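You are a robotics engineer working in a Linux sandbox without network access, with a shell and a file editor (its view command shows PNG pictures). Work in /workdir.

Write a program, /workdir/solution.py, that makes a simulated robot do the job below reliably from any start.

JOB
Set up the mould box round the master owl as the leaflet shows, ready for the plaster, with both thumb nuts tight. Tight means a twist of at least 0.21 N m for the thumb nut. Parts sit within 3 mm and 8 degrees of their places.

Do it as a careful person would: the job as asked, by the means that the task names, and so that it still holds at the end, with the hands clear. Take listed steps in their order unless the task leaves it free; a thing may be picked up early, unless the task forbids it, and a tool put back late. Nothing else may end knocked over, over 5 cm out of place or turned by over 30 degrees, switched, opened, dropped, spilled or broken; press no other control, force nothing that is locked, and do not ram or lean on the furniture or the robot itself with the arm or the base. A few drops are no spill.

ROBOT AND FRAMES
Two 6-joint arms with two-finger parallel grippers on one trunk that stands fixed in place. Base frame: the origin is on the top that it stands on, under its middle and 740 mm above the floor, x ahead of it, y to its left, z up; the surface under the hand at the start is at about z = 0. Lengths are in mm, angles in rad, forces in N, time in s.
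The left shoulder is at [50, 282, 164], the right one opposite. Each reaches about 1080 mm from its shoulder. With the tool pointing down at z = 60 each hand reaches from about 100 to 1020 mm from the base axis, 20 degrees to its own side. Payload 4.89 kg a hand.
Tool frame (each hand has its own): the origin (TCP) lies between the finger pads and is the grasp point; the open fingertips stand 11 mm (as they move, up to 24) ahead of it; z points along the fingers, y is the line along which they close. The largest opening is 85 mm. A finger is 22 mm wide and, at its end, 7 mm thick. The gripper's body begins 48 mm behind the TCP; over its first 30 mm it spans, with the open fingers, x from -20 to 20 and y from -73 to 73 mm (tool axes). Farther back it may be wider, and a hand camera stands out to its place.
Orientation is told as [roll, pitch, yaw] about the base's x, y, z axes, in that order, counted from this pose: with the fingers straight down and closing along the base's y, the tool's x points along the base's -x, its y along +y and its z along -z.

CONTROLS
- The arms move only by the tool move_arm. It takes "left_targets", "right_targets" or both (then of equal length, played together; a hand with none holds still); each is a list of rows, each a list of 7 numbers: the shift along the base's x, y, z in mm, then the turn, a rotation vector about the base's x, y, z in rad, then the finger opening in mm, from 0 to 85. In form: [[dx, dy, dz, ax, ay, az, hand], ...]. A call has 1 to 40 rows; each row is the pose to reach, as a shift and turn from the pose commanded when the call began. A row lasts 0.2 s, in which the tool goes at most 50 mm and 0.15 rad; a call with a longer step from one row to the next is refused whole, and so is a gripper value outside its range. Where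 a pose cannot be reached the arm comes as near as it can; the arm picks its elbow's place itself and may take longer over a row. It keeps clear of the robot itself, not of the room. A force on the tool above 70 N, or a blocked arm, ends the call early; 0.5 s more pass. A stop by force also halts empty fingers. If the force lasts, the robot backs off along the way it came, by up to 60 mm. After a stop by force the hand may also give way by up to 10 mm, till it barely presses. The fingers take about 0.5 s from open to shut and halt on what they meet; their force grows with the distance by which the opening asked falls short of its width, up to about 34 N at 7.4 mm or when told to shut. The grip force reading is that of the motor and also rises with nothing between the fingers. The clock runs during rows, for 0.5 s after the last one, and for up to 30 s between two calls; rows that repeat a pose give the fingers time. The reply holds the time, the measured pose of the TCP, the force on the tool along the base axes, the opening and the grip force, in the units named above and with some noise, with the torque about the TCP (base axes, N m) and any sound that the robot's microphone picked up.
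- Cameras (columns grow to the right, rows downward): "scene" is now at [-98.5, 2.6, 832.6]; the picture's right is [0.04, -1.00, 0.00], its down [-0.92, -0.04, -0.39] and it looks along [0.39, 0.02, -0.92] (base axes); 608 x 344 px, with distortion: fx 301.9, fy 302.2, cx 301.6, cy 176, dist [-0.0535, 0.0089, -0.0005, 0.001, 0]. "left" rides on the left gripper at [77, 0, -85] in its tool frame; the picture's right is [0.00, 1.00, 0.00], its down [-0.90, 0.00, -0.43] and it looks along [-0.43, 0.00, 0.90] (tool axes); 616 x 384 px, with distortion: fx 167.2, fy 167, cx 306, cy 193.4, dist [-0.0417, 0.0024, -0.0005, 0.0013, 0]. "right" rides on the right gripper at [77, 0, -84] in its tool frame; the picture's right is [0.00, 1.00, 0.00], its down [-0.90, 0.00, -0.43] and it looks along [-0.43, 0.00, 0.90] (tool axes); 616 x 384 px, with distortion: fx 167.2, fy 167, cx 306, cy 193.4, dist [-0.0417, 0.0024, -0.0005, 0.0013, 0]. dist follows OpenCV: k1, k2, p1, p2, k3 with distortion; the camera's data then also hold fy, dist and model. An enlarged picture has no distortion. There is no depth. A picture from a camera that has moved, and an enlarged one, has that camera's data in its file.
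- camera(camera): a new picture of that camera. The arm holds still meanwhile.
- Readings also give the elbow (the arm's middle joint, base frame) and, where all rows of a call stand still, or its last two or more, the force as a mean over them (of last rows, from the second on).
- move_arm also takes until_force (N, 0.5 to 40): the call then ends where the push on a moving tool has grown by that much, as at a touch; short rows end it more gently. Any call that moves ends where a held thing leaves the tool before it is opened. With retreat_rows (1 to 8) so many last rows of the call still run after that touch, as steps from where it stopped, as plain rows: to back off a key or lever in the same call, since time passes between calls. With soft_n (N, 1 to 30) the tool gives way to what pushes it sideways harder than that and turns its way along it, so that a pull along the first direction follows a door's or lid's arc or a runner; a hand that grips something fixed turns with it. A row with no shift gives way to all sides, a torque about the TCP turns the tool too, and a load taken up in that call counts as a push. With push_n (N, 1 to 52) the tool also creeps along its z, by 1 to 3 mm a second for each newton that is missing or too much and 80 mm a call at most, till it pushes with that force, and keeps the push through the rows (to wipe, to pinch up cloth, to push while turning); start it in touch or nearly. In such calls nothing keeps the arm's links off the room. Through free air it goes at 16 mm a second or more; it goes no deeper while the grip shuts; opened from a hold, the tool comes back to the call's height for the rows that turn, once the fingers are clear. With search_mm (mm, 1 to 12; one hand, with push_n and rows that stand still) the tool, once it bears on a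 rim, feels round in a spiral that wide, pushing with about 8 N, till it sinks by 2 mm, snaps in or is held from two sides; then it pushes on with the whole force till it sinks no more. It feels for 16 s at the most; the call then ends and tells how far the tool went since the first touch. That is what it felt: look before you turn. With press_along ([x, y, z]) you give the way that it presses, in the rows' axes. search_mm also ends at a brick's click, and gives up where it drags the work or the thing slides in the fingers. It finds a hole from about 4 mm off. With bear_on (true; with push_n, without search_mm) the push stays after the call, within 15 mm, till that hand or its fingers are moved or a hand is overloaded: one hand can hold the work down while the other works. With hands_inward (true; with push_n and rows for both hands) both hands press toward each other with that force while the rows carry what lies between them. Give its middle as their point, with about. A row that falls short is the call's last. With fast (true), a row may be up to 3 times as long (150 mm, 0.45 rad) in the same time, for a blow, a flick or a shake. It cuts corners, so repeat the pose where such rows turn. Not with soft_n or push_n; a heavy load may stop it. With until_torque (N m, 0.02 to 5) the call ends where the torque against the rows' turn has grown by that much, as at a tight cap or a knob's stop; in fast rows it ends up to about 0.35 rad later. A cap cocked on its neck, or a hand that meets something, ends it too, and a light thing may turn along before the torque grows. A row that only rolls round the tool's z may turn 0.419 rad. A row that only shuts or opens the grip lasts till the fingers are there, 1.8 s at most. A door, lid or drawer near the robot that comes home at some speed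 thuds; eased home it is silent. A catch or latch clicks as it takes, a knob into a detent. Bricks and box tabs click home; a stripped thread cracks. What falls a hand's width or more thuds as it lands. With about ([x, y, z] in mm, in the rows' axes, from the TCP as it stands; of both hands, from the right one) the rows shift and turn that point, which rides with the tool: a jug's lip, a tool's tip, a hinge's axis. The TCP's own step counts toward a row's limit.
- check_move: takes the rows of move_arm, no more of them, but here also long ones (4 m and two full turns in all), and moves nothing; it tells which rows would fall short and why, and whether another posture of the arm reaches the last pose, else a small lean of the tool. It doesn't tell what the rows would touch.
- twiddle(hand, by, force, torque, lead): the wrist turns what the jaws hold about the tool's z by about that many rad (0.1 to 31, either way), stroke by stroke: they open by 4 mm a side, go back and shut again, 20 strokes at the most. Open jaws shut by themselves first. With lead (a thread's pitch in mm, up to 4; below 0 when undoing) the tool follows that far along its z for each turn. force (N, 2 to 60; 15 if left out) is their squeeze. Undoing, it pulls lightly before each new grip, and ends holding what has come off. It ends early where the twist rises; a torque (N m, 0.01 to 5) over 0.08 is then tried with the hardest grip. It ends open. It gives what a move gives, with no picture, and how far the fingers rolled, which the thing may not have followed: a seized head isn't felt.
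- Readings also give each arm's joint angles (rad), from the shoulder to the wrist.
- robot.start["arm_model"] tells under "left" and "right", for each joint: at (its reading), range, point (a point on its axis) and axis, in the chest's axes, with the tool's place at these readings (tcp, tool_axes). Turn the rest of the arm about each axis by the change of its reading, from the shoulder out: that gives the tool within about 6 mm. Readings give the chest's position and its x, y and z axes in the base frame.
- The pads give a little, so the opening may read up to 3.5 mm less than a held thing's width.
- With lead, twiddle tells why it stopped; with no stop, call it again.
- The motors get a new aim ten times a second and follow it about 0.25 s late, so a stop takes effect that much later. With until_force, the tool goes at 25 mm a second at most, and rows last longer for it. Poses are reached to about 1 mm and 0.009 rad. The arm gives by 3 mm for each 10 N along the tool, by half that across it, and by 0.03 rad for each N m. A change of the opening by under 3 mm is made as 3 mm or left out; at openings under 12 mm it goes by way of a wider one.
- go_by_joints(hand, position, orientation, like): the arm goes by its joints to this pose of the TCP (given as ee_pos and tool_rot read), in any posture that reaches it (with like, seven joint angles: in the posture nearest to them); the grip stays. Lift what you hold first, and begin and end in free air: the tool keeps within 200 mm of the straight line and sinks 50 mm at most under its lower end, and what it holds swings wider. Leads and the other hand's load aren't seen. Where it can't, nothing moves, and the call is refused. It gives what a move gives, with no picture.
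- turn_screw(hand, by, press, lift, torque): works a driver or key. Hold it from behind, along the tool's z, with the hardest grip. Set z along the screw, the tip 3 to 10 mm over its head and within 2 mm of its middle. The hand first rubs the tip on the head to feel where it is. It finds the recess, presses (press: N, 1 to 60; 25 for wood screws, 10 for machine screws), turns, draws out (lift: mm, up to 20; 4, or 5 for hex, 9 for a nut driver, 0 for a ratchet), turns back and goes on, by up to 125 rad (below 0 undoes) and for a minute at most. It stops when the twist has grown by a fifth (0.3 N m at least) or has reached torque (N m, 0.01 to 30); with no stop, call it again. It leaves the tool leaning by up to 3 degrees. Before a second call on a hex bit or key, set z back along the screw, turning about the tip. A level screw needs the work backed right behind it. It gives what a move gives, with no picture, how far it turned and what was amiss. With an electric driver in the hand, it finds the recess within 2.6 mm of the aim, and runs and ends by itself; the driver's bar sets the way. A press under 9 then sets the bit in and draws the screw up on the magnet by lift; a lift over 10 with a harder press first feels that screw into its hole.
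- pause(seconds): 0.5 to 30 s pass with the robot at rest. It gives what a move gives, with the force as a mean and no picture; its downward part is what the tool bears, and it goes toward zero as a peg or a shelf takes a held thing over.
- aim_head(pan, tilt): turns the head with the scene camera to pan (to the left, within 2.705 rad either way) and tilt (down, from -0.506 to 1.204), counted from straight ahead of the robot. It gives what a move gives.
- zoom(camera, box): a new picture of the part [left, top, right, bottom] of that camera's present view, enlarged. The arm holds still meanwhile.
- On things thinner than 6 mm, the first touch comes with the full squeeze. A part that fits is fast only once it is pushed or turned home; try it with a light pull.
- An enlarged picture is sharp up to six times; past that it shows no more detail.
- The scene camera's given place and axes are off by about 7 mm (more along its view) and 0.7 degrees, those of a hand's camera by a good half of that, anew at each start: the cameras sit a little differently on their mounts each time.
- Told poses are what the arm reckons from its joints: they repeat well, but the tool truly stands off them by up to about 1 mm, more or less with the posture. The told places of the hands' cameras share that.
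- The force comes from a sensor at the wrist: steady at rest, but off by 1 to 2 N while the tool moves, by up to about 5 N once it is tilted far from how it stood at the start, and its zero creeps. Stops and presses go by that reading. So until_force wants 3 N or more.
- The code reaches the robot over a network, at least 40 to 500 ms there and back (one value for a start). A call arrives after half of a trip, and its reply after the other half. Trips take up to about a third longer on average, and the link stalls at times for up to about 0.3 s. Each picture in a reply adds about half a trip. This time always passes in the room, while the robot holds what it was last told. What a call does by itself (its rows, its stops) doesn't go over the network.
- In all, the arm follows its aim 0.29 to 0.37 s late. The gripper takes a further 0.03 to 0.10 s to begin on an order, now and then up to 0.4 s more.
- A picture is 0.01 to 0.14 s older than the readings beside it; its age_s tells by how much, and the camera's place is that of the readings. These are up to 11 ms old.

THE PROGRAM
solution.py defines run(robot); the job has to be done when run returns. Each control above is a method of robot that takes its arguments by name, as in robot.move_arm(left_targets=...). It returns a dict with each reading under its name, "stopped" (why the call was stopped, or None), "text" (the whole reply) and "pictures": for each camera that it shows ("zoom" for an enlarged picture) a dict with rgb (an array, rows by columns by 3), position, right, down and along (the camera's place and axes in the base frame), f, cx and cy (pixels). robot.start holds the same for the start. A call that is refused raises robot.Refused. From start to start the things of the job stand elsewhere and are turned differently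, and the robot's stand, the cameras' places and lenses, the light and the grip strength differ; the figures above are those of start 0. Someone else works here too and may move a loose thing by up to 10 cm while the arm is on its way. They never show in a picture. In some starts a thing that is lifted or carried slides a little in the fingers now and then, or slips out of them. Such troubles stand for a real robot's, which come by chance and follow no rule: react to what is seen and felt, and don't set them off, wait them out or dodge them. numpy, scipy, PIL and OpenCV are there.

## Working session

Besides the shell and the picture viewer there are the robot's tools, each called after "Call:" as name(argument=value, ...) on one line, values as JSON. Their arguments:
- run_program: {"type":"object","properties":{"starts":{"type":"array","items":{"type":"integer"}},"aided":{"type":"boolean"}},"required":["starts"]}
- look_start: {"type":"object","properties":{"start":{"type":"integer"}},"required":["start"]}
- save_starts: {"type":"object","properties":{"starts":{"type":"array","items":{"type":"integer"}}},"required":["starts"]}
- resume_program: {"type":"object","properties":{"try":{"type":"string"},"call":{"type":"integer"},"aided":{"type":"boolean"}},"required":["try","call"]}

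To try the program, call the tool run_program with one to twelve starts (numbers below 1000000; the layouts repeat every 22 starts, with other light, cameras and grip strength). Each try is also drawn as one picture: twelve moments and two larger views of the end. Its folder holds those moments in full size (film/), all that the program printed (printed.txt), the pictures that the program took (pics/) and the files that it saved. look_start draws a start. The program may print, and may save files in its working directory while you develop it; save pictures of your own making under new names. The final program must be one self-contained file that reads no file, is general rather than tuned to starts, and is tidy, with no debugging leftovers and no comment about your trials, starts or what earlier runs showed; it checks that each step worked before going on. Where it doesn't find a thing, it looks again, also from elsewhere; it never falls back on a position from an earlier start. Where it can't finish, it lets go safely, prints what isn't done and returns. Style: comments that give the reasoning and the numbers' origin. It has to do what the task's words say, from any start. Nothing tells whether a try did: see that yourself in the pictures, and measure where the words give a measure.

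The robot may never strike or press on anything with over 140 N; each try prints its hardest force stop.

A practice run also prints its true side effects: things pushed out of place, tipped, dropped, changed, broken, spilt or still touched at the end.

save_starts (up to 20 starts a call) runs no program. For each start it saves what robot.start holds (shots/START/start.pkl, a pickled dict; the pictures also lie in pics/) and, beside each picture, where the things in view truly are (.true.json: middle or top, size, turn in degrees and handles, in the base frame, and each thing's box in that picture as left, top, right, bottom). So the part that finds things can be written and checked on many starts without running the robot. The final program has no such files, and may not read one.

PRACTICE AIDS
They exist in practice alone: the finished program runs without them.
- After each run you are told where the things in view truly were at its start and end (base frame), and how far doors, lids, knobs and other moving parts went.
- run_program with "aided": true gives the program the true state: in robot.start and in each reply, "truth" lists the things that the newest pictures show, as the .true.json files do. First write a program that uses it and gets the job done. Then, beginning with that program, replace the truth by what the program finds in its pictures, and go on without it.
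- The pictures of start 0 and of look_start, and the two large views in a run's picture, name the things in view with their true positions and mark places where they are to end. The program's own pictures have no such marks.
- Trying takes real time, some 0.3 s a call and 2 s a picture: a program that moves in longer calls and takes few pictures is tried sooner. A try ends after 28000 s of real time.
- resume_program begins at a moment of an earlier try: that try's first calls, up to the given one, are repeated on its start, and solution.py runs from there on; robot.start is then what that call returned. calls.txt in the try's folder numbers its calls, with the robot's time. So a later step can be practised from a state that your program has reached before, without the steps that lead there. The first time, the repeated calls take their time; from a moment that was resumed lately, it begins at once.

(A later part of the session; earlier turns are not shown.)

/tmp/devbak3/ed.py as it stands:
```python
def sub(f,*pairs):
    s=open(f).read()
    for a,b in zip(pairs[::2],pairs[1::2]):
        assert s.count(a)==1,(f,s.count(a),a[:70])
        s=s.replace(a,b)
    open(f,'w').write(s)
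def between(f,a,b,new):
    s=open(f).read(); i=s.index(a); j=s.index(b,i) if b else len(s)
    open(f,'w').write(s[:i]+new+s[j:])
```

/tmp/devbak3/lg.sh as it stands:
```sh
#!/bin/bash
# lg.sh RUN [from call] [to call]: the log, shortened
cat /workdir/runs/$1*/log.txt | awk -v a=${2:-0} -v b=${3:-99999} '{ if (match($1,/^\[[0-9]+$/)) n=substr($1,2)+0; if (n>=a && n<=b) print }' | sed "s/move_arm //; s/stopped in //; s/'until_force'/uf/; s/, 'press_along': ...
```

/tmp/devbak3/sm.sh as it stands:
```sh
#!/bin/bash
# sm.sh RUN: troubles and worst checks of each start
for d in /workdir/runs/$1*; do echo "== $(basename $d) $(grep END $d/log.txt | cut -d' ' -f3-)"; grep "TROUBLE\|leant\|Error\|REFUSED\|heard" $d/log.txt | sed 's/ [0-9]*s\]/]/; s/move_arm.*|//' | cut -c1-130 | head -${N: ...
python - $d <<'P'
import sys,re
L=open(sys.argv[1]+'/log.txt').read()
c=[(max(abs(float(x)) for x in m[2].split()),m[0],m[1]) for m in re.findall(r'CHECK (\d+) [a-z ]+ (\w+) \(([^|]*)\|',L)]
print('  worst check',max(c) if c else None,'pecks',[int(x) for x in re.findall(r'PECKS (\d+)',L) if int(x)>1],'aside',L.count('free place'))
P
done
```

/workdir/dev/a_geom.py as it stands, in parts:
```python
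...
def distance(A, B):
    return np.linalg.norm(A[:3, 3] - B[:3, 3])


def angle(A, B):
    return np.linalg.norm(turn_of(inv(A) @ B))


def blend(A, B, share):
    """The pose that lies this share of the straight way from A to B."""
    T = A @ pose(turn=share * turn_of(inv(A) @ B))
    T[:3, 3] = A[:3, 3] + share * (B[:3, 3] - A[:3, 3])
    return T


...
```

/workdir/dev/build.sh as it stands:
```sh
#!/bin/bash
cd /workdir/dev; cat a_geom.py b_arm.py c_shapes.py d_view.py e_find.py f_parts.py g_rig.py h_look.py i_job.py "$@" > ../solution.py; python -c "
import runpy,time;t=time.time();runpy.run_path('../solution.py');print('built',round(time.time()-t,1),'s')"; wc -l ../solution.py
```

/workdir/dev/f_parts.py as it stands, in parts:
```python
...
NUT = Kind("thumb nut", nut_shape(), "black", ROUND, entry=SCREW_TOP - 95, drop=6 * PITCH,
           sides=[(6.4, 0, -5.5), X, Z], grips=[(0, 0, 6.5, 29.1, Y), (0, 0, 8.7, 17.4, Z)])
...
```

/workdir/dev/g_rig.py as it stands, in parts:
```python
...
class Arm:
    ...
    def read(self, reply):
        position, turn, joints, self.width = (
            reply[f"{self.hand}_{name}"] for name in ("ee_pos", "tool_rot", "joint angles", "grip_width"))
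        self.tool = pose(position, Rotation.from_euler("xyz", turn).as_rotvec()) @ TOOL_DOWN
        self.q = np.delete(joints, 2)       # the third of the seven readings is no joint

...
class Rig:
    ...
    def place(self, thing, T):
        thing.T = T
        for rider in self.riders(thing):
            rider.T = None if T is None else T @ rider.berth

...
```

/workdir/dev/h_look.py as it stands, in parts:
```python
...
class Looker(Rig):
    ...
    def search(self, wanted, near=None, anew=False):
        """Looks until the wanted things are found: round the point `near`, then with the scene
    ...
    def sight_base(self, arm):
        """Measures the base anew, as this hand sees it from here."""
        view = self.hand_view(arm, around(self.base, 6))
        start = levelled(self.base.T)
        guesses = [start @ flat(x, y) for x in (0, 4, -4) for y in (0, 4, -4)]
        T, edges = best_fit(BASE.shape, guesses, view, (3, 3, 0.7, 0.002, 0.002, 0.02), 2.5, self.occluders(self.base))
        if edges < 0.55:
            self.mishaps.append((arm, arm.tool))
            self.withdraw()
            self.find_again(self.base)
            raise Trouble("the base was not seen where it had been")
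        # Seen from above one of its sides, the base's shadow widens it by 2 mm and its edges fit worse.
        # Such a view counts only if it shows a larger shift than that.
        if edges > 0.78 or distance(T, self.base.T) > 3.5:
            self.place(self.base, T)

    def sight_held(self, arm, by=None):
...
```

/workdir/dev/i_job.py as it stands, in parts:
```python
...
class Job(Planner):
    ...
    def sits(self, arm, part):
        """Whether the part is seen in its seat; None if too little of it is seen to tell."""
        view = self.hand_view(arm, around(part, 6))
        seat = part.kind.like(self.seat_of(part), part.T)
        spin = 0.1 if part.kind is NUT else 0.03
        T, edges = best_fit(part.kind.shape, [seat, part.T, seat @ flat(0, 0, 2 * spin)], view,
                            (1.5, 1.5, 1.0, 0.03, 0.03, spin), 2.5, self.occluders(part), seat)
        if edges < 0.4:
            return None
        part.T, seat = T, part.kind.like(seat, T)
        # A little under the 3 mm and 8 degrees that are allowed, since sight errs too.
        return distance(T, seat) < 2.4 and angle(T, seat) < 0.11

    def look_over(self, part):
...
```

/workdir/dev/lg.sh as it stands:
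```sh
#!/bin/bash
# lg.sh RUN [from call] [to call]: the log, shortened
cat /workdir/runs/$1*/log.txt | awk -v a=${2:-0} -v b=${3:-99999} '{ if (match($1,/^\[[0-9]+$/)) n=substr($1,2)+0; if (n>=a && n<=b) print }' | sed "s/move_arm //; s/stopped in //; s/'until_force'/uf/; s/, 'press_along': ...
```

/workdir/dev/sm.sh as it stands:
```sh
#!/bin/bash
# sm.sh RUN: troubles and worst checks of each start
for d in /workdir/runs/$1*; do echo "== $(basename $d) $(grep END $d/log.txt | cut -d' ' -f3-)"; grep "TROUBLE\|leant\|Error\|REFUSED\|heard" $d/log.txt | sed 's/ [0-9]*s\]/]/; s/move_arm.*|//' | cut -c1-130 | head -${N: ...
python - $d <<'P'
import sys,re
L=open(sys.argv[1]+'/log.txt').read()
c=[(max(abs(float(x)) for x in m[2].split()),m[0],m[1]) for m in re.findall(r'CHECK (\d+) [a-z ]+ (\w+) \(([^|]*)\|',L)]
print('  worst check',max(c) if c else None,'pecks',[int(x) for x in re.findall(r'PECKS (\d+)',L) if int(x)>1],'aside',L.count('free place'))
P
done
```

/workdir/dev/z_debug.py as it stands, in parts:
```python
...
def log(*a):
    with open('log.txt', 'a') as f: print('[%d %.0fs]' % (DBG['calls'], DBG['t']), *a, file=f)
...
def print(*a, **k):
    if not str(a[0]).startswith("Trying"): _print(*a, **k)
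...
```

```bash
cd /workdir/dev; N=14 ./sm.sh 042; W=190 ./lg.sh 042_start50 480 | grep "twiddle\|TROUBLE\|CHECK\|PECK\|base" | sed "s/{'hand.*'by'//; s/'lead.*}//" | cut -c1-170
```

```text
== 042_start48 END 982 s xxxxxxxxxxxxxxxx
[454] TROUBLE no free way was found
  worst check (1.15, '5', 'True') pecks [2, 3, 2] aside 3
== 042_start49 END 918 s xxxxxxxxxxxxxxxx
  worst check (1.33, '3', 'True') pecks [2] aside 1
== 042_start50 END 1629 s xxxxxxxxxxxxxxxx
[289] TROUBLE the fingers closed to 0.0 mm on the stud
[518] TROUBLE the thumb nut is not in its place
[568] TROUBLE the thumb nut does not go in
  worst check (2.43, '14', 'False') pecks [2, 16] aside 4
== 042_start51 END 1047 s xxxxxxxxxxxxxxxx
  worst check (1.27, '3', 'True') pecks [] aside 2
[481 737s] base (-0.12 0.09 0.02 | -1 -1 1) z 0.10 e 0.92
[484 744s] PECKS 1
[487 747s] base (0.12 -0.10 0.03 | 0 -0 -0) z 0.13 e 0.84
[488 747s] CHECK 13 claw True (-0.03 -0.43 -0.35 | 4 -1 -1) e 0.96
[499 765s] base (0.00 0.00 0.00 | 0 0 0) z 0.13 e 0.58
[502 769s] base (0.00 0.00 0.00 | 0 0 0) z 0.13 e 0.62
[505 775s] PECKS 1
[506 840s] twiddle : 31,  z 128.20 F [1.3, -0.3, 0.4] M [0.05, 0.18, -0.01] w 44.5 | fingers rolled: 20.42 / strokes: 7
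[507 901s] twiddle : 31,  z 125.00 F [0.2, -0.3, 1.2] M [0.05, 0.03, 0.01] w 44.5 | fingers rolled: 15.708 / strokes: 6
[508 924s] twiddle : 31,  z 124.50 F [0.6, -0.8, 0.7] M [0.12, 0.09, 0.0] w 44.5 | fingers rolled: 1.414 / strokes: 3 / stopped: the twist a
[509 937s] twiddle : 31,  z 124.50 F [-0.2, -0.8, 0.4] M [0.1, -0.03, 0.0] w 44.5 | fingers rolled: 0.0 / strokes: 2 / stopped: the twist at
[511 938s] base (0.00 0.00 0.00 | 0 0 0) z 0.13 e 0.70
[512 938s] CHECK 14 thumb nut False (-1.52 -2.26 -0.18 | 4 2 -0) e 0.87
[517 944s] base (0.00 0.00 0.00 | 0 0 0) z 0.13 e 0.74
[518 944s] CHECK 14 thumb nut False (-2.00 -2.43 0.05 | 8 1 -0) e 0.82
[518 944s] TROUBLE the thumb nut is not in its place
[526 1035s] twiddle : -31,  z 129.50 F [0.0, -0.5, -0.7] M [0.07, 0.0, 0.0] w 44.5 | fingers rolled: -16.074 / strokes: 7
[527 1098s] twiddle : -31,  z 131.70 F [0.9, -0.9, 0.2] M [0.13, 0.12, 0.0] w 44.5 | fingers rolled: -12.566 / strokes: 5
[528 1158s] twiddle : -31,  z 138.80 F [0.6, 0.1, 0.6] M [-0.02, 0.08, -0.01] w 28.8 | fingers rolled: -12.566 / strokes: 5 / stopped: it has
[532 1163s] base (0.00 0.00 0.00 | 0 0 0) z 0.13 e 0.73
[535 1166s] base (0.00 0.00 0.00 | 0 0 0) z 0.13 e 0.70
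[568 1213s] TROUBLE the thumb nut does not go in
[568 1213s] PECKS 16
[587 1247s] base (1.32 -2.29 -0.30 | 1 -0 -16) z -0.17 e 0.80
[590 1250s] base (-0.18 0.19 0.06 | 1 -0 -0) z -0.10 e 0.91
[593 1256s] PECKS 1
[594 1321s] twiddle : 31,  z 128.90 F [1.1, -0.6, 0.4] M [0.09, 0.16, 0.0] w 44.5 | fingers rolled: 19.897 / strokes: 7
[595 1382s] twiddle : 31,  z 124.60 F [0.7, -0.8, 0.7] M [0.1, 0.1, 0.0] w 44.5 | fingers rolled: 15.708 / strokes: 6
[596 1406s] twiddle : 31,  z 124.40 F [1.7, -1.2, 0.5] M [0.17, 0.25, 0.0] w 44.5 | fingers rolled: 1.833 / strokes: 3 / stopped: the twist 
[597 1419s] twiddle : 31,  z 124.70 F [1.0, 0.1, 0.0] M [-0.03, 0.14, 0.0] w 44.5 | fingers rolled: 0.0 / strokes: 2 / stopped: the twist at
[599 1420s] base (0.79 -1.54 0.14 | -1 0 -12) z 0.04 e 0.79
[600 1420s] CHECK 14 thumb nut True (-0.20 -0.06 -0.11 | 1 2 -0) e 0.80
[613 1443s] base (2.07 -0.59 0.45 | -1 -2 -2) z 0.49 e 0.84
[616 1447s] base (-0.28 -0.06 -0.36 | 2 1 -0) z 0.13 e 0.91
[619 1452s] PECKS 1
[620 1517s] twiddle : 31,  z 128.80 F [-0.2, -0.3, -0.2] M [0.05, -0.05, -0.01] w 44.5 | fingers rolled: 18.326 / strokes: 7
[621 1577s] twiddle : 31,  z 126.10 F [-0.4, -0.5, 0.0] M [0.08, -0.08, -0.02] w 44.5 | fingers rolled: 15.708 / strokes: 6
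[622 1610s] twiddle : 31,  z 125.60 F [-0.7, -0.6, -0.1] M [0.1, -0.13, -0.02] w 44.5 | fingers rolled: 3.526 / strokes: 4 / stopped: the twi
[623 1622s] twiddle : 31,  z 125.60 F [-0.3, -0.2, -0.1] M [0.04, -0.06, -0.02] w 44.5 | fingers rolled: 0.0 / strokes: 2 / stopped: the twis
[625 1624s] base (-0.05 -0.92 0.04 | -3 -0 9) z 0.17 e 0.79
[626 1624s] CHECK 15 thumb nut True (-0.44 0.02 0.04 | 4 1 -0) e 0.74
```

```bash
cd /workdir/dev; cat > /tmp/p.py <<'E'
from ed import *
sub('h_look.py','''        # Such a view counts only if it shows a larger shift than that.
        if edges > 0.78 or distance(T, self.base.T) > 3.5:
            self.place(self.base, T)
''','''        # Such a view counts only in part, unless it shows a larger shift than that.
        share = 1 if distance(T, self.base.T) > 3.5 else np.interp(edges, (0.55, 0.8), (0, 1))
        self.place(self.base, blend(self.base.T, T, share))
''')
sub('i_job.py','''        # A little under the 3 mm and 8 degrees that are allowed, since sight errs too.
        return distance(T, seat) < 2.4 and angle(T, seat) < 0.11
''','''        # A tight nut is on its screw for certain; if it seems to be beside it, it has dragged the base along.
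        off = (T - seat)[:3, 3] * ((0.4, 0.4, 1) if part.kind is NUT else 1)
        # A little under the 3 mm and 8 degrees that are allowed, since sight errs too.
        return np.linalg.norm(off) < 2.4 and angle(T, seat) < 0.11
''')
E
PYTHONPATH=.:$PYTHONPATH python /tmp/p.py; python - <<'E'
import glob,re,numpy as np
R=[]
for f in sorted(glob.glob('/workdir/runs/0[1-4]*/log.txt')):
    L=open(f).read().split('\n')
    for a,b in zip(L,L[1:]):
        m=re.search(r'base \((.*) \| (.*)\)',b)
        if 'twiddle' in a and m: R.append((*map(float,m[1].split()[:2]),float(m[2].split()[2])))
R=np.array(R); print(len(R),'shift pct',np.percentile(np.hypot(R[:,0],R[:,1]),(50,90,100)).round(1),'yaw mrad',np.percentile(R[:,2],(0,10,50,90,100)))
E
W=170 ./lg.sh 042_start48 436 462 | grep -v "uf:" | cut -c1-150; W=150 ./lg.sh 042_start50 275 300 | grep -v "  base\|held"
```

```text
65 shift pct [0.7 1.2 2.3] yaw mrad [-12.  -9.  -1.   6.   9.]
[437 714s] base (0.91 -0.54 -0.07 | 0 0 -9) z -0.45 e 0.86
[438 714s] CHECK 14 thumb nut True (-0.11 0.05 0.34 | -2 3 0) e 0.78
[438 714s] plan 1.9s 15 thumb nut [-10. 236. 0.] ('right', 'lean', 0.0, 'open', 45.1, 'park', [-0.6, 0.5], 'ASIDE', 'down', array([ 0., -0., -1.]))
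[440 719s] route 4 1.8s
[443 725s] sight thumb nut (-1.27 1.56 -0.00 | -0 0 -26)[ 0. 0. -1.] q 0.75
[443 725s] plan 1.6s 15 thumb nut [-12. 237. -0.] ('right', 'lean', 0.0, 'open', 45.1, 'park', [-0.6, 0.5], 'ASIDE', 'down', array([ 0., 0., -1.]))
[443 725s] route 4 3.6s
[447 739s] route 4 7.1s
[453 760s] grip 29.6 25.0 [-2.1, -0.8, 0.4]
[454 762s] free place 0.4s [ 84.21 147.71 0. ]
[454 762s] TROUBLE no free way was found
[454 762s] route None 4.8s
[455 770s] route 5 5.7s
[275 422s] {uf: 5} z 74.30 F [0.7, -0.3, -0.1] M [0.04, 0.07, 0.01] w 14.8 | row 4: TOUCH
[277 425s] {uf: 5} z 64.30 F [0.2, -0.7, 0.7] M [0.12, -0.02, 0.02] w 14.8 | row 8: TOUCH
[277 425s] PECKS 2
[277 425s] let go at (-0.08 -0.50 0.41 | -3 -1 -0)
[280 428s] base (0.10 0.08 -0.09 | 0 0 -1) z -0.18 e 0.92
[281 428s] CHECK 5 stud True (-0.06 -0.32 1.11 | -1 -1 -0) e 0.93
[281 428s] plan 0.2s 6 stud [454. -29. -0.] ('right', 'lean', 0.0, 'open', 30.8, 'park', [-0.05, 1.6], 'seat', 'down', array([ 0., 0., -1.]))
[284 432s] sight stud (1.45 2.23 0.00 | 0 0 3)[ 0. -0. -1.] q 0.93
[284 432s] plan 0.2s 6 stud [456. -27. -0.] ('right', 'lean', 0.0, 'open', 30.8, 'park', [-0.05, 1.6], 'seat', 'down', array([ 0., -0., -1.]))
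[287 438s] {uf: 5} z 36.60 F [2.0, -1.0, 0.1] M [0.13, 0.28, 0.01] w 30.5 | 
[289 440s] TROUBLE the fingers closed to 0.0 mm on the stud
[290 443s] {uf: 15} z 85.90 F [0.4, -0.7, -1.2] M [0.1, 0.05, -0.02] w 30.8 | 
[290 443s] plan 0.2s 6 stud [456. -27. -0.] ('right', 'lean', 0.0, 'open', 30.8, 'park', [-0.05, 1.6], 'seat', 'down', array([ 0., -0., -1.]))
[293 446s] sight stud (46.50 -37.37 -0.00 | -0 -0 -0)[-0. 0. -1.] q 0.47
[293 446s] plan 0.1s 6 stud [498. -69. -0.] ('right', 'lean', 0.0, 'open', 30.8, 'park', [-0.05, 1.6], 'seat', 'down', array([-0., 0., -1.]))
[296 449s] sight stud (16.28 -10.32 7.40 | -1860 607 1860)[ 1. -0. 0.] q 0.90
[296 449s] plan 0.1s 6 stud [513. -81. 7.] ('right', 'lean', 0.78, 'open', 23.8, 'park', [-0.05, 1.6], 'ASIDE', 'down', array([ 1., -0., 0.]))
```

```bash
cd /workdir/dev; ls; cat build.sh; awk 'length>120' [a-i]_*.py | head; wc -l [a-i]_*.py
```

```text
a_geom.py
b_arm.py
bak1
bak2
bak3
bak4
bd.sh
build.sh
c_shapes.py
cov.py
cov2.py
d_view.py
dl.sh
drop.sh
e1.py
e2.py
e3.py
e4.py
e5.py
e6.py
e_find.py
ed.py
ev.py
f_parts.py
fl.py
g_rig.py
h_look.py
i_job.py
lay_0.pkl
lay_1.pkl
lay_10.pkl
lay_11.pkl
lay_2.pkl
lay_3.pkl
lay_4.pkl
lay_5.pkl
lay_6.pkl
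lay_7.pkl
lay_8.pkl
lay_9.pkl
lg.sh
m1.py
m2.py
m3.py
m4.py
m5.py
m6.py
map.py
meas.py
mklay.py
mont.py
off.py
p_base.pkl
p_base2.pkl
res.sh
rests.py
s1.py
s2.py
s3.py
sh.py
slides.py
sm.sh
t1.py
t2.py
t3.py
t4.py
t5.py
t6.py
t7.py
t8.py
t9.py
tl.py
top.py
tune.py
u1.py
u2.py
u3.py
u4.py
u5.py
u6.py
u7.py
u8.py
u9.py
xlib.py
y_boards.py
y_drop.py
y_nut.py
z_debug.py
#!/bin/bash
cd /workdir/dev; cat a_geom.py b_arm.py c_shapes.py d_view.py e_find.py f_parts.py g_rig.py h_look.py i_job.py "$@" > ../solution.py; python -c "
import runpy,time;t=time.time();runpy.run_path('../solution.py');print('built',round(time.time()-t,1),'s')"; wc -l ../solution.py
   142 a_geom.py
   174 b_arm.py
   201 c_shapes.py
   162 d_view.py
   128 e_find.py
   133 f_parts.py
   351 g_rig.py
   350 h_look.py
   521 i_job.py
  2162 total
```

```bash
cd /workdir/dev; ./build.sh z_debug.py; cat a_geom.py b_arm.py
```

```text
built 0.5 s
2297 ../solution.py
"""Sets up the mould box round the master owl, in the order of the leaflet's steps.

1. The scene camera finds the table and all that lies on it. Each hand then looks at the base from
   several sides, to learn how its own camera sits.
2. A thing is found by its colour and outline, and measured by fitting the edges of its shape to an
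   enlarged picture. What is not where it was expected is looked for again, also from elsewhere.
3. Each part is looked at just before it is gripped, lined up over its seat by sight, lowered by feel,
   let go and checked in a new picture. Where no hand can both take and seat it, it is first set down
   on a free place. A part that has slipped out is found, stood up and taken again.
4. The thumb nuts are run down until the wrist feels the twist that is asked for.

The robot keeps clear only of itself, so every way is planned round the walls and the things.
"""

import contextlib
import itertools
from collections import namedtuple

import cv2
import numpy as np
from scipy.optimize import least_squares
from scipy.spatial import ConvexHull
from scipy.spatial.transform import Rotation

# ----------------------------------------------------------------------------
# Poses: 4 x 4 matrices, mm and rad.
# ----------------------------------------------------------------------------

PI = np.pi
UP = np.array([0.0, 0.0, 1.0])
TOOL_DOWN = np.diag([-1.0, 1.0, -1.0, 1.0])     # the tool's axes at roll = pitch = yaw = 0


def pose(shift=(0, 0, 0), turn=(0, 0, 0)):
    T = np.eye(4)
    T[:3, :3] = cv2.Rodrigues(np.array(turn, float))[0]
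    T[:3, 3] = shift
    return T


def flat(x, y, yaw=0.0, z=0.0):
    return pose((x, y, z), (0, 0, yaw))


def inv(T):
    out = np.eye(4)
    out[:3, :3] = T[:3, :3].T
    out[:3, 3] = -T[:3, :3].T @ T[:3, 3]
    return out


def apply(T, points):
    return np.asarray(points, float) @ T[:3, :3].T + T[:3, 3]


def shifted(T, by):
    return pose(by) @ T


def turn_of(T):
    return Rotation.from_matrix(T[:3, :3]).as_rotvec()


def yaw_of(T):
    return np.arctan2(T[1, 0], T[0, 0])


def tilt_of(T):
    return np.arccos(np.clip(T[2, 2], -1, 1))


def levelled(T):
    return flat(T[0, 3], T[1, 3], yaw_of(T))


def distance(A, B):
    return np.linalg.norm(A[:3, 3] - B[:3, 3])


def angle(A, B):
    return np.linalg.norm(turn_of(inv(A) @ B))


def blend(A, B, share):
    """The pose that lies this share of the straight way from A to B."""
    T = A @ pose(turn=share * turn_of(inv(A) @ B))
    T[:3, 3] = A[:3, 3] + share * (B[:3, 3] - A[:3, 3])
    return T


def unit(v):
    return v / np.maximum(np.linalg.norm(v, axis=-1, keepdims=True), 1e-9)


def box(x, y, z, round_=False):
    """A box from its ranges along the three axes, as (pose of its middle, half sizes, round).
    A round one stands for the upright cylinder in it."""
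    ranges = np.array([x, y, z], float)
    return pose(ranges.mean(1)), np.abs(ranges[:, 1] - ranges[:, 0]) / 2, round_


def moved(T, boxes):
    return [(T @ frame, half, round_) for frame, half, round_ in boxes]


CUBE = np.array(list(itertools.product((-1.0, 1.0), repeat=3)))
CAN = np.array([(np.cos(t), np.sin(t), z) for t in np.arange(16) * PI / 8 for z in (-1, 1)])


def corners(frame, half, round_):
    return apply(frame, (CAN if round_ else CUBE) * half)


class Boxes:
    """A set of boxes to keep clear of."""

    FAR = 60.0      # no margin that is asked for is as wide as this

    def __init__(self, boxes):
        frames = np.array([frame for frame, _, _ in boxes]).reshape(-1, 4, 4)
        self.half = np.array([half for _, half, _ in boxes]).reshape(-1, 3)
        self.round = np.array([round_ for _, _, round_ in boxes], bool)
        self.axes, self.middle = frames[:, :3, :3], frames[:, :3, 3]
        self.extent = np.einsum("bij,bj->bi", np.abs(self.axes), self.half)

    def gap(self, balls):
        """For each row of balls (x, y, z, radius), its least distance to a box; below zero inside one."""
        points, radii = balls[..., :3], balls[..., 3]
        reach = self.extent + self.FAR + radii.max()
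        near = ((points.min((0, 1)) < self.middle + reach) & (points.max((0, 1)) > self.middle - reach)).all(1)
        least = np.full(len(balls), self.FAR)
        for i in np.nonzero(near)[0]:
            local = np.abs((points - self.middle[i]) @ self.axes[i])
            x, y, z = np.moveaxis(local - self.half[i], -1, 0)
            across = np.hypot(local[..., 0], local[..., 1]) - self.half[i, 0] if self.round[i] else beyond(x, y)
            least = np.minimum(least, (beyond(across, z) - radii).min(1))
        return least


def beyond(a, b):
    """The distance from a corner's inside, for a point that lies a and b beyond its two faces."""
    return np.where((a > 0) & (b > 0), np.hypot(a, b), np.maximum(a, b))

# ----------------------------------------------------------------------------
# The arms' kinematics and bodies.
# The link lengths are read off robot.start["arm_model"]; the left arm is the
# mirror image of the right one. Joints: pan, shoulder, elbow, three at the wrist.
# ----------------------------------------------------------------------------

SIDE = {"left": -1.0, "right": 1.0}
ARM_FOOT = np.array([60.0, -420.0, 164.0])      # the right arm's pan axis at shoulder height
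UPPER_ARM, FOREARM, WRIST, WRIST_TO_TCP = 425.0, 392.0, 100.0, 242.0
OFFSET = 134.0                                  # the tool's plane lies this far beside the pan axis
# The told joint ranges, each less 0.05 to 0.1 rad. The elbow and the fifth joint
# also stay away from stretched, where rows of tool poses would be ambiguous.
JOINT_LOW = np.array([-2.88, -1.55, 0.30, -1.05, 0.45, -2.98])
JOINT_HIGH = np.array([2.88, 1.85, 2.81, 4.65, 2.69, 2.98])


def links(hand, q):
    """Axes and joint places for rows of joint angles, as of the right arm."""
    pan, lift, elbow, w1, w2, w3 = np.atleast_2d(q).T[:, :, None]
    ahead = np.hstack([np.cos(pan), np.sin(pan), 0 * pan])
    side = np.hstack([-np.sin(pan), np.cos(pan), 0 * pan])
    upper = np.sin(lift) * ahead + np.cos(lift) * UP
    fore = np.sin(lift + elbow) * ahead + np.cos(lift + elbow) * UP
    axis = np.cos(lift + elbow - w1) * ahead - np.sin(lift + elbow - w1) * UP
    z = np.sin(w2) * np.cross(side, axis) + np.cos(w2) * side
    x = -np.cos(w3) * axis - np.sin(w3) * np.cross(z, axis)
    knee = ARM_FOOT + UPPER_ARM * upper
    wrist = knee + FOREARM * fore
    centre = wrist + OFFSET * side + WRIST * axis
    flip = np.array([1, SIDE[hand], 1])
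    parts = dict(side=side, upper=upper, fore=fore, axis=axis, x=x, z=z, knee=knee,
                 wrist=wrist, centre=centre, foot=ARM_FOOT + 0 * knee)
    return {name: value * flip for name, value in parts.items()}


def tool_poses(hand, q):
    k = links(hand, q)
    T = np.tile(np.eye(4), (len(k["z"]), 1, 1))
    T[:, :3, 0], T[:, :3, 1], T[:, :3, 2] = k["x"], np.cross(k["z"], k["x"]), k["z"]
    T[:, :3, 3] = k["centre"] + WRIST_TO_TCP * k["z"]
    return T


def joints_for(hand, poses):
    """Joint angles for tool poses, elbow up; NaN where a pose is out of reach."""
    T = np.asarray(poses).reshape(-1, 4, 4)
    flip = np.array([1, SIDE[hand], 1])
    x, z = T[:, :3, 0] * flip, T[:, :3, 2] * flip
    centre = T[:, :3, 3] * flip - WRIST_TO_TCP * z - ARM_FOOT
    with np.errstate(invalid="ignore"):
        pan = (np.arctan2(centre[:, 1], centre[:, 0])
               - np.arcsin(OFFSET / np.hypot(centre[:, 0], centre[:, 1])))
        ahead = np.stack([np.cos(pan), np.sin(pan), 0 * pan], 1)
        side = np.cross(UP, ahead)
        axis = unit(np.cross(z, side))
        wrist = centre - WRIST * axis
        out, high = (wrist * ahead).sum(1), wrist[:, 2]
        elbow = np.arccos((out ** 2 + high ** 2 - UPPER_ARM ** 2 - FOREARM ** 2)
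                          / (2 * UPPER_ARM * FOREARM))
        lift = np.arctan2(out, high) - np.arctan2(FOREARM * np.sin(elbow),
                                                  UPPER_ARM + FOREARM * np.cos(elbow))
        w1 = lift + elbow - np.arctan2(-axis[:, 2], (axis * ahead).sum(1))
        w2 = np.arccos((z * side).sum(1))
        w3 = np.arctan2((np.cross(x, axis) * z).sum(1), -(axis * x).sum(1))
        q = np.stack([pan, lift, elbow, w1, w2, w3], 1)
        q[~((q >= JOINT_LOW) & (q <= JOINT_HIGH)).all(1)] = np.nan
    return q


def capsules(hand, q):
    """The arm's links as (name, one end, other end, radius), sized like a UR5e's."""
    k = links(hand, q)
    side, foot, knee, wrist, centre, z = (k[n] for n in ("side", "foot", "knee", "wrist", "centre", "z"))
    return [
        ("foot", foot - 160 * UP, foot - 130 * UP, 75),
        ("column", foot - 100 * UP, foot + 20 * UP, 60),
        ("shoulder", foot + 38 * side, foot + 158 * side, 60),
        ("upper", foot + 138 * side, foot + 138 * side + 400 * k["upper"], 52),
        ("elbow", knee + 27 * side, knee + 147 * side, 58),
        ("fore", knee + 7 * side, wrist + 7 * side, 40),
        ("wrist1", wrist - 13 * side, wrist + 127 * side, 41),
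        ("wrist2", centre - 110 * k["axis"], centre + 10 * k["axis"], 41),
        ("wrist3", centre - 20 * z, centre + 112 * z, 41),
    ]


def stout(links_):
    """The links as the room meets them: the forearm is as thick as its elbow housing and overshoots
    both its joints by 22 mm; the others get 6 mm for their caps."""
    return [(name, a - 22 * unit(b - a), b + 22 * unit(b - a), 58) if name == "fore" else (name, a, b, radius + 6)
            for name, a, b, radius in links_]


def tip_reach(opening):
    """How far the fingertips stand ahead of the TCP. They swing on 57 mm links; this
    gives the told 11 mm when open and 24 mm when shut, and agrees with touching the table."""
    return np.sqrt(57.15 ** 2 - (opening / 2 - 5.1) ** 2) - 32.3


def hand_boxes(opening):
    """The gripper without its camera, in the tool frame, from the told sizes and from pictures of it."""
    half, tip = opening / 2, tip_reach(opening)
    boxes = [box((-15, 15), (-38, 38), (-105, -48)),
             box((-38, 38), (-38, 38), (-135, -103)),
             box((-55, -30), (-18, 18), (-122, -82))]
    for s in (-1, 1):
        boxes += [box((-11, 11), (s * half, s * (half + 7.5)), (tip - 38, tip)),
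                  box((-7, 7), (s * half, s * (half + 14.5)), (tip - 42, tip - 6)),
                  box((-17, 17), (s * (half + 2), s * (half + 34)), (tip - 66, tip - 42)),
                  box((-19, 19), (s * max(half - 14, 5), s * (62 + opening / 7.7)), (tip - 104, tip - 62))]
    return boxes


def hand_balls(opening):
    """The gripper as balls (x, y, z, radius) in the tool frame, for planning."""
    half, tip = opening / 2, tip_reach(opening)
    balls = [(0, 0, -66, 20), (0, 0, -90, 26), (0, 0, -122, 40), (-41, 0, -102, 25), (82, 0, -100, 21),
             (52, 0, -114, 12)]
    knuckle = np.array([half + 27.5, tip - 52])
    driver = np.array([61 + opening / 21, -67 - opening / 3.9])
    for s in (-1, 1):
        balls += [(x, s * (half + 3.75), tip - z, 4.2) for x in (-7.2, 0, 7.2) for z in (4, 11, 19, 28)]
        balls += [(0, s * (half + 8), tip - z, 7.5) for z in (13, 23, 33)]
        balls += [(x, s * (half + 11), tip - 46, 9) for x in (-10, 10)]
        balls += [(0, s * 27, -92, 19), (0, s * (half / 2 + 10), tip / 2 - 65, 19)]
        for share in (0, 0.33, 0.67, 1):
            y, z = knuckle + share * (driver - knuckle)
            balls += [(x, s * y, z, 9) for x in (-7, 7)]
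    return np.array(balls)


def link_balls(links_):
    """Capsules as rows of balls, at most a radius apart."""
    return np.stack([np.c_[a + share * (b - a), np.full(len(a), radius)] for _, a, b, radius in links_
                     for share in np.linspace(0, 1, int(np.linalg.norm(b[0] - a[0]) / radius) + 2)], 1)


def carried(tools, balls):
    """Balls that ride with the tool, one row of them for each tool pose."""
    points = balls[:, :3] @ tools[:, :3, :3].transpose(0, 2, 1) + tools[:, None, :3, 3]
    return np.concatenate([points, np.broadcast_to(balls[:, 3:], (*points.shape[:2], 1))], 2)


def link_gap(balls, links_):
    """For each row of balls, its least distance to these capsules."""
    least = np.inf
    for _, a, b, radius in links_:
        offset, axis = balls[..., :3] - a[:, None], (b - a)[:, None]
        share = np.clip((offset * axis).sum(2) / (axis * axis).sum(2), 0, 1)
        gaps = np.linalg.norm(offset - share[..., None] * axis, axis=2) - radius - balls[..., 3]
        least = np.minimum(least, gaps.min(1))
    return least


# The scene camera's mast, from pictures of it: a round foot, a plate and a leaning pole.
MAST = [box((-46, 46), (-46, 46), (0, 45), True), box((-80, 65), (-22, 22), (45, 115))] + moved(
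    pose((-9, 0, 110), (0, -0.172, 0)), [box((-20, 20), (-20, 20), z, True) for z in ((0, 330), (330, 780))])
BALL = unit(np.array([v for v in itertools.product((-1.0, 0.0, 1.0), repeat=3) if any(v)])) * 1.1


def robot_pieces(joints, openings, eye, slack):
    """Convex pieces that cover the robot as seen from `eye`. They are grown by 0.8 mm and by
    `slack` times their distance, for the camera's error. Links round the eye itself are left out."""
    def grow(point):
        return 0.8 + slack * np.linalg.norm(point - eye)

    boxes, pieces = MAST[:-1], []           # the pole's top is above or behind every camera's view
    for hand, q in joints.items():
        boxes += moved(tool_poses(hand, q)[0], hand_boxes(openings[hand]))
        for _, a, b, radius in capsules(hand, q):
            if min(np.linalg.norm(a - eye), np.linalg.norm(b - eye)) > 130:
                pieces.append(np.vstack([end + BALL * (radius + grow(end)) for end in (a, b)]))
    return pieces + [corners(frame, half + grow(frame[:3, 3]), round_) for frame, half, round_ in boxes]
```

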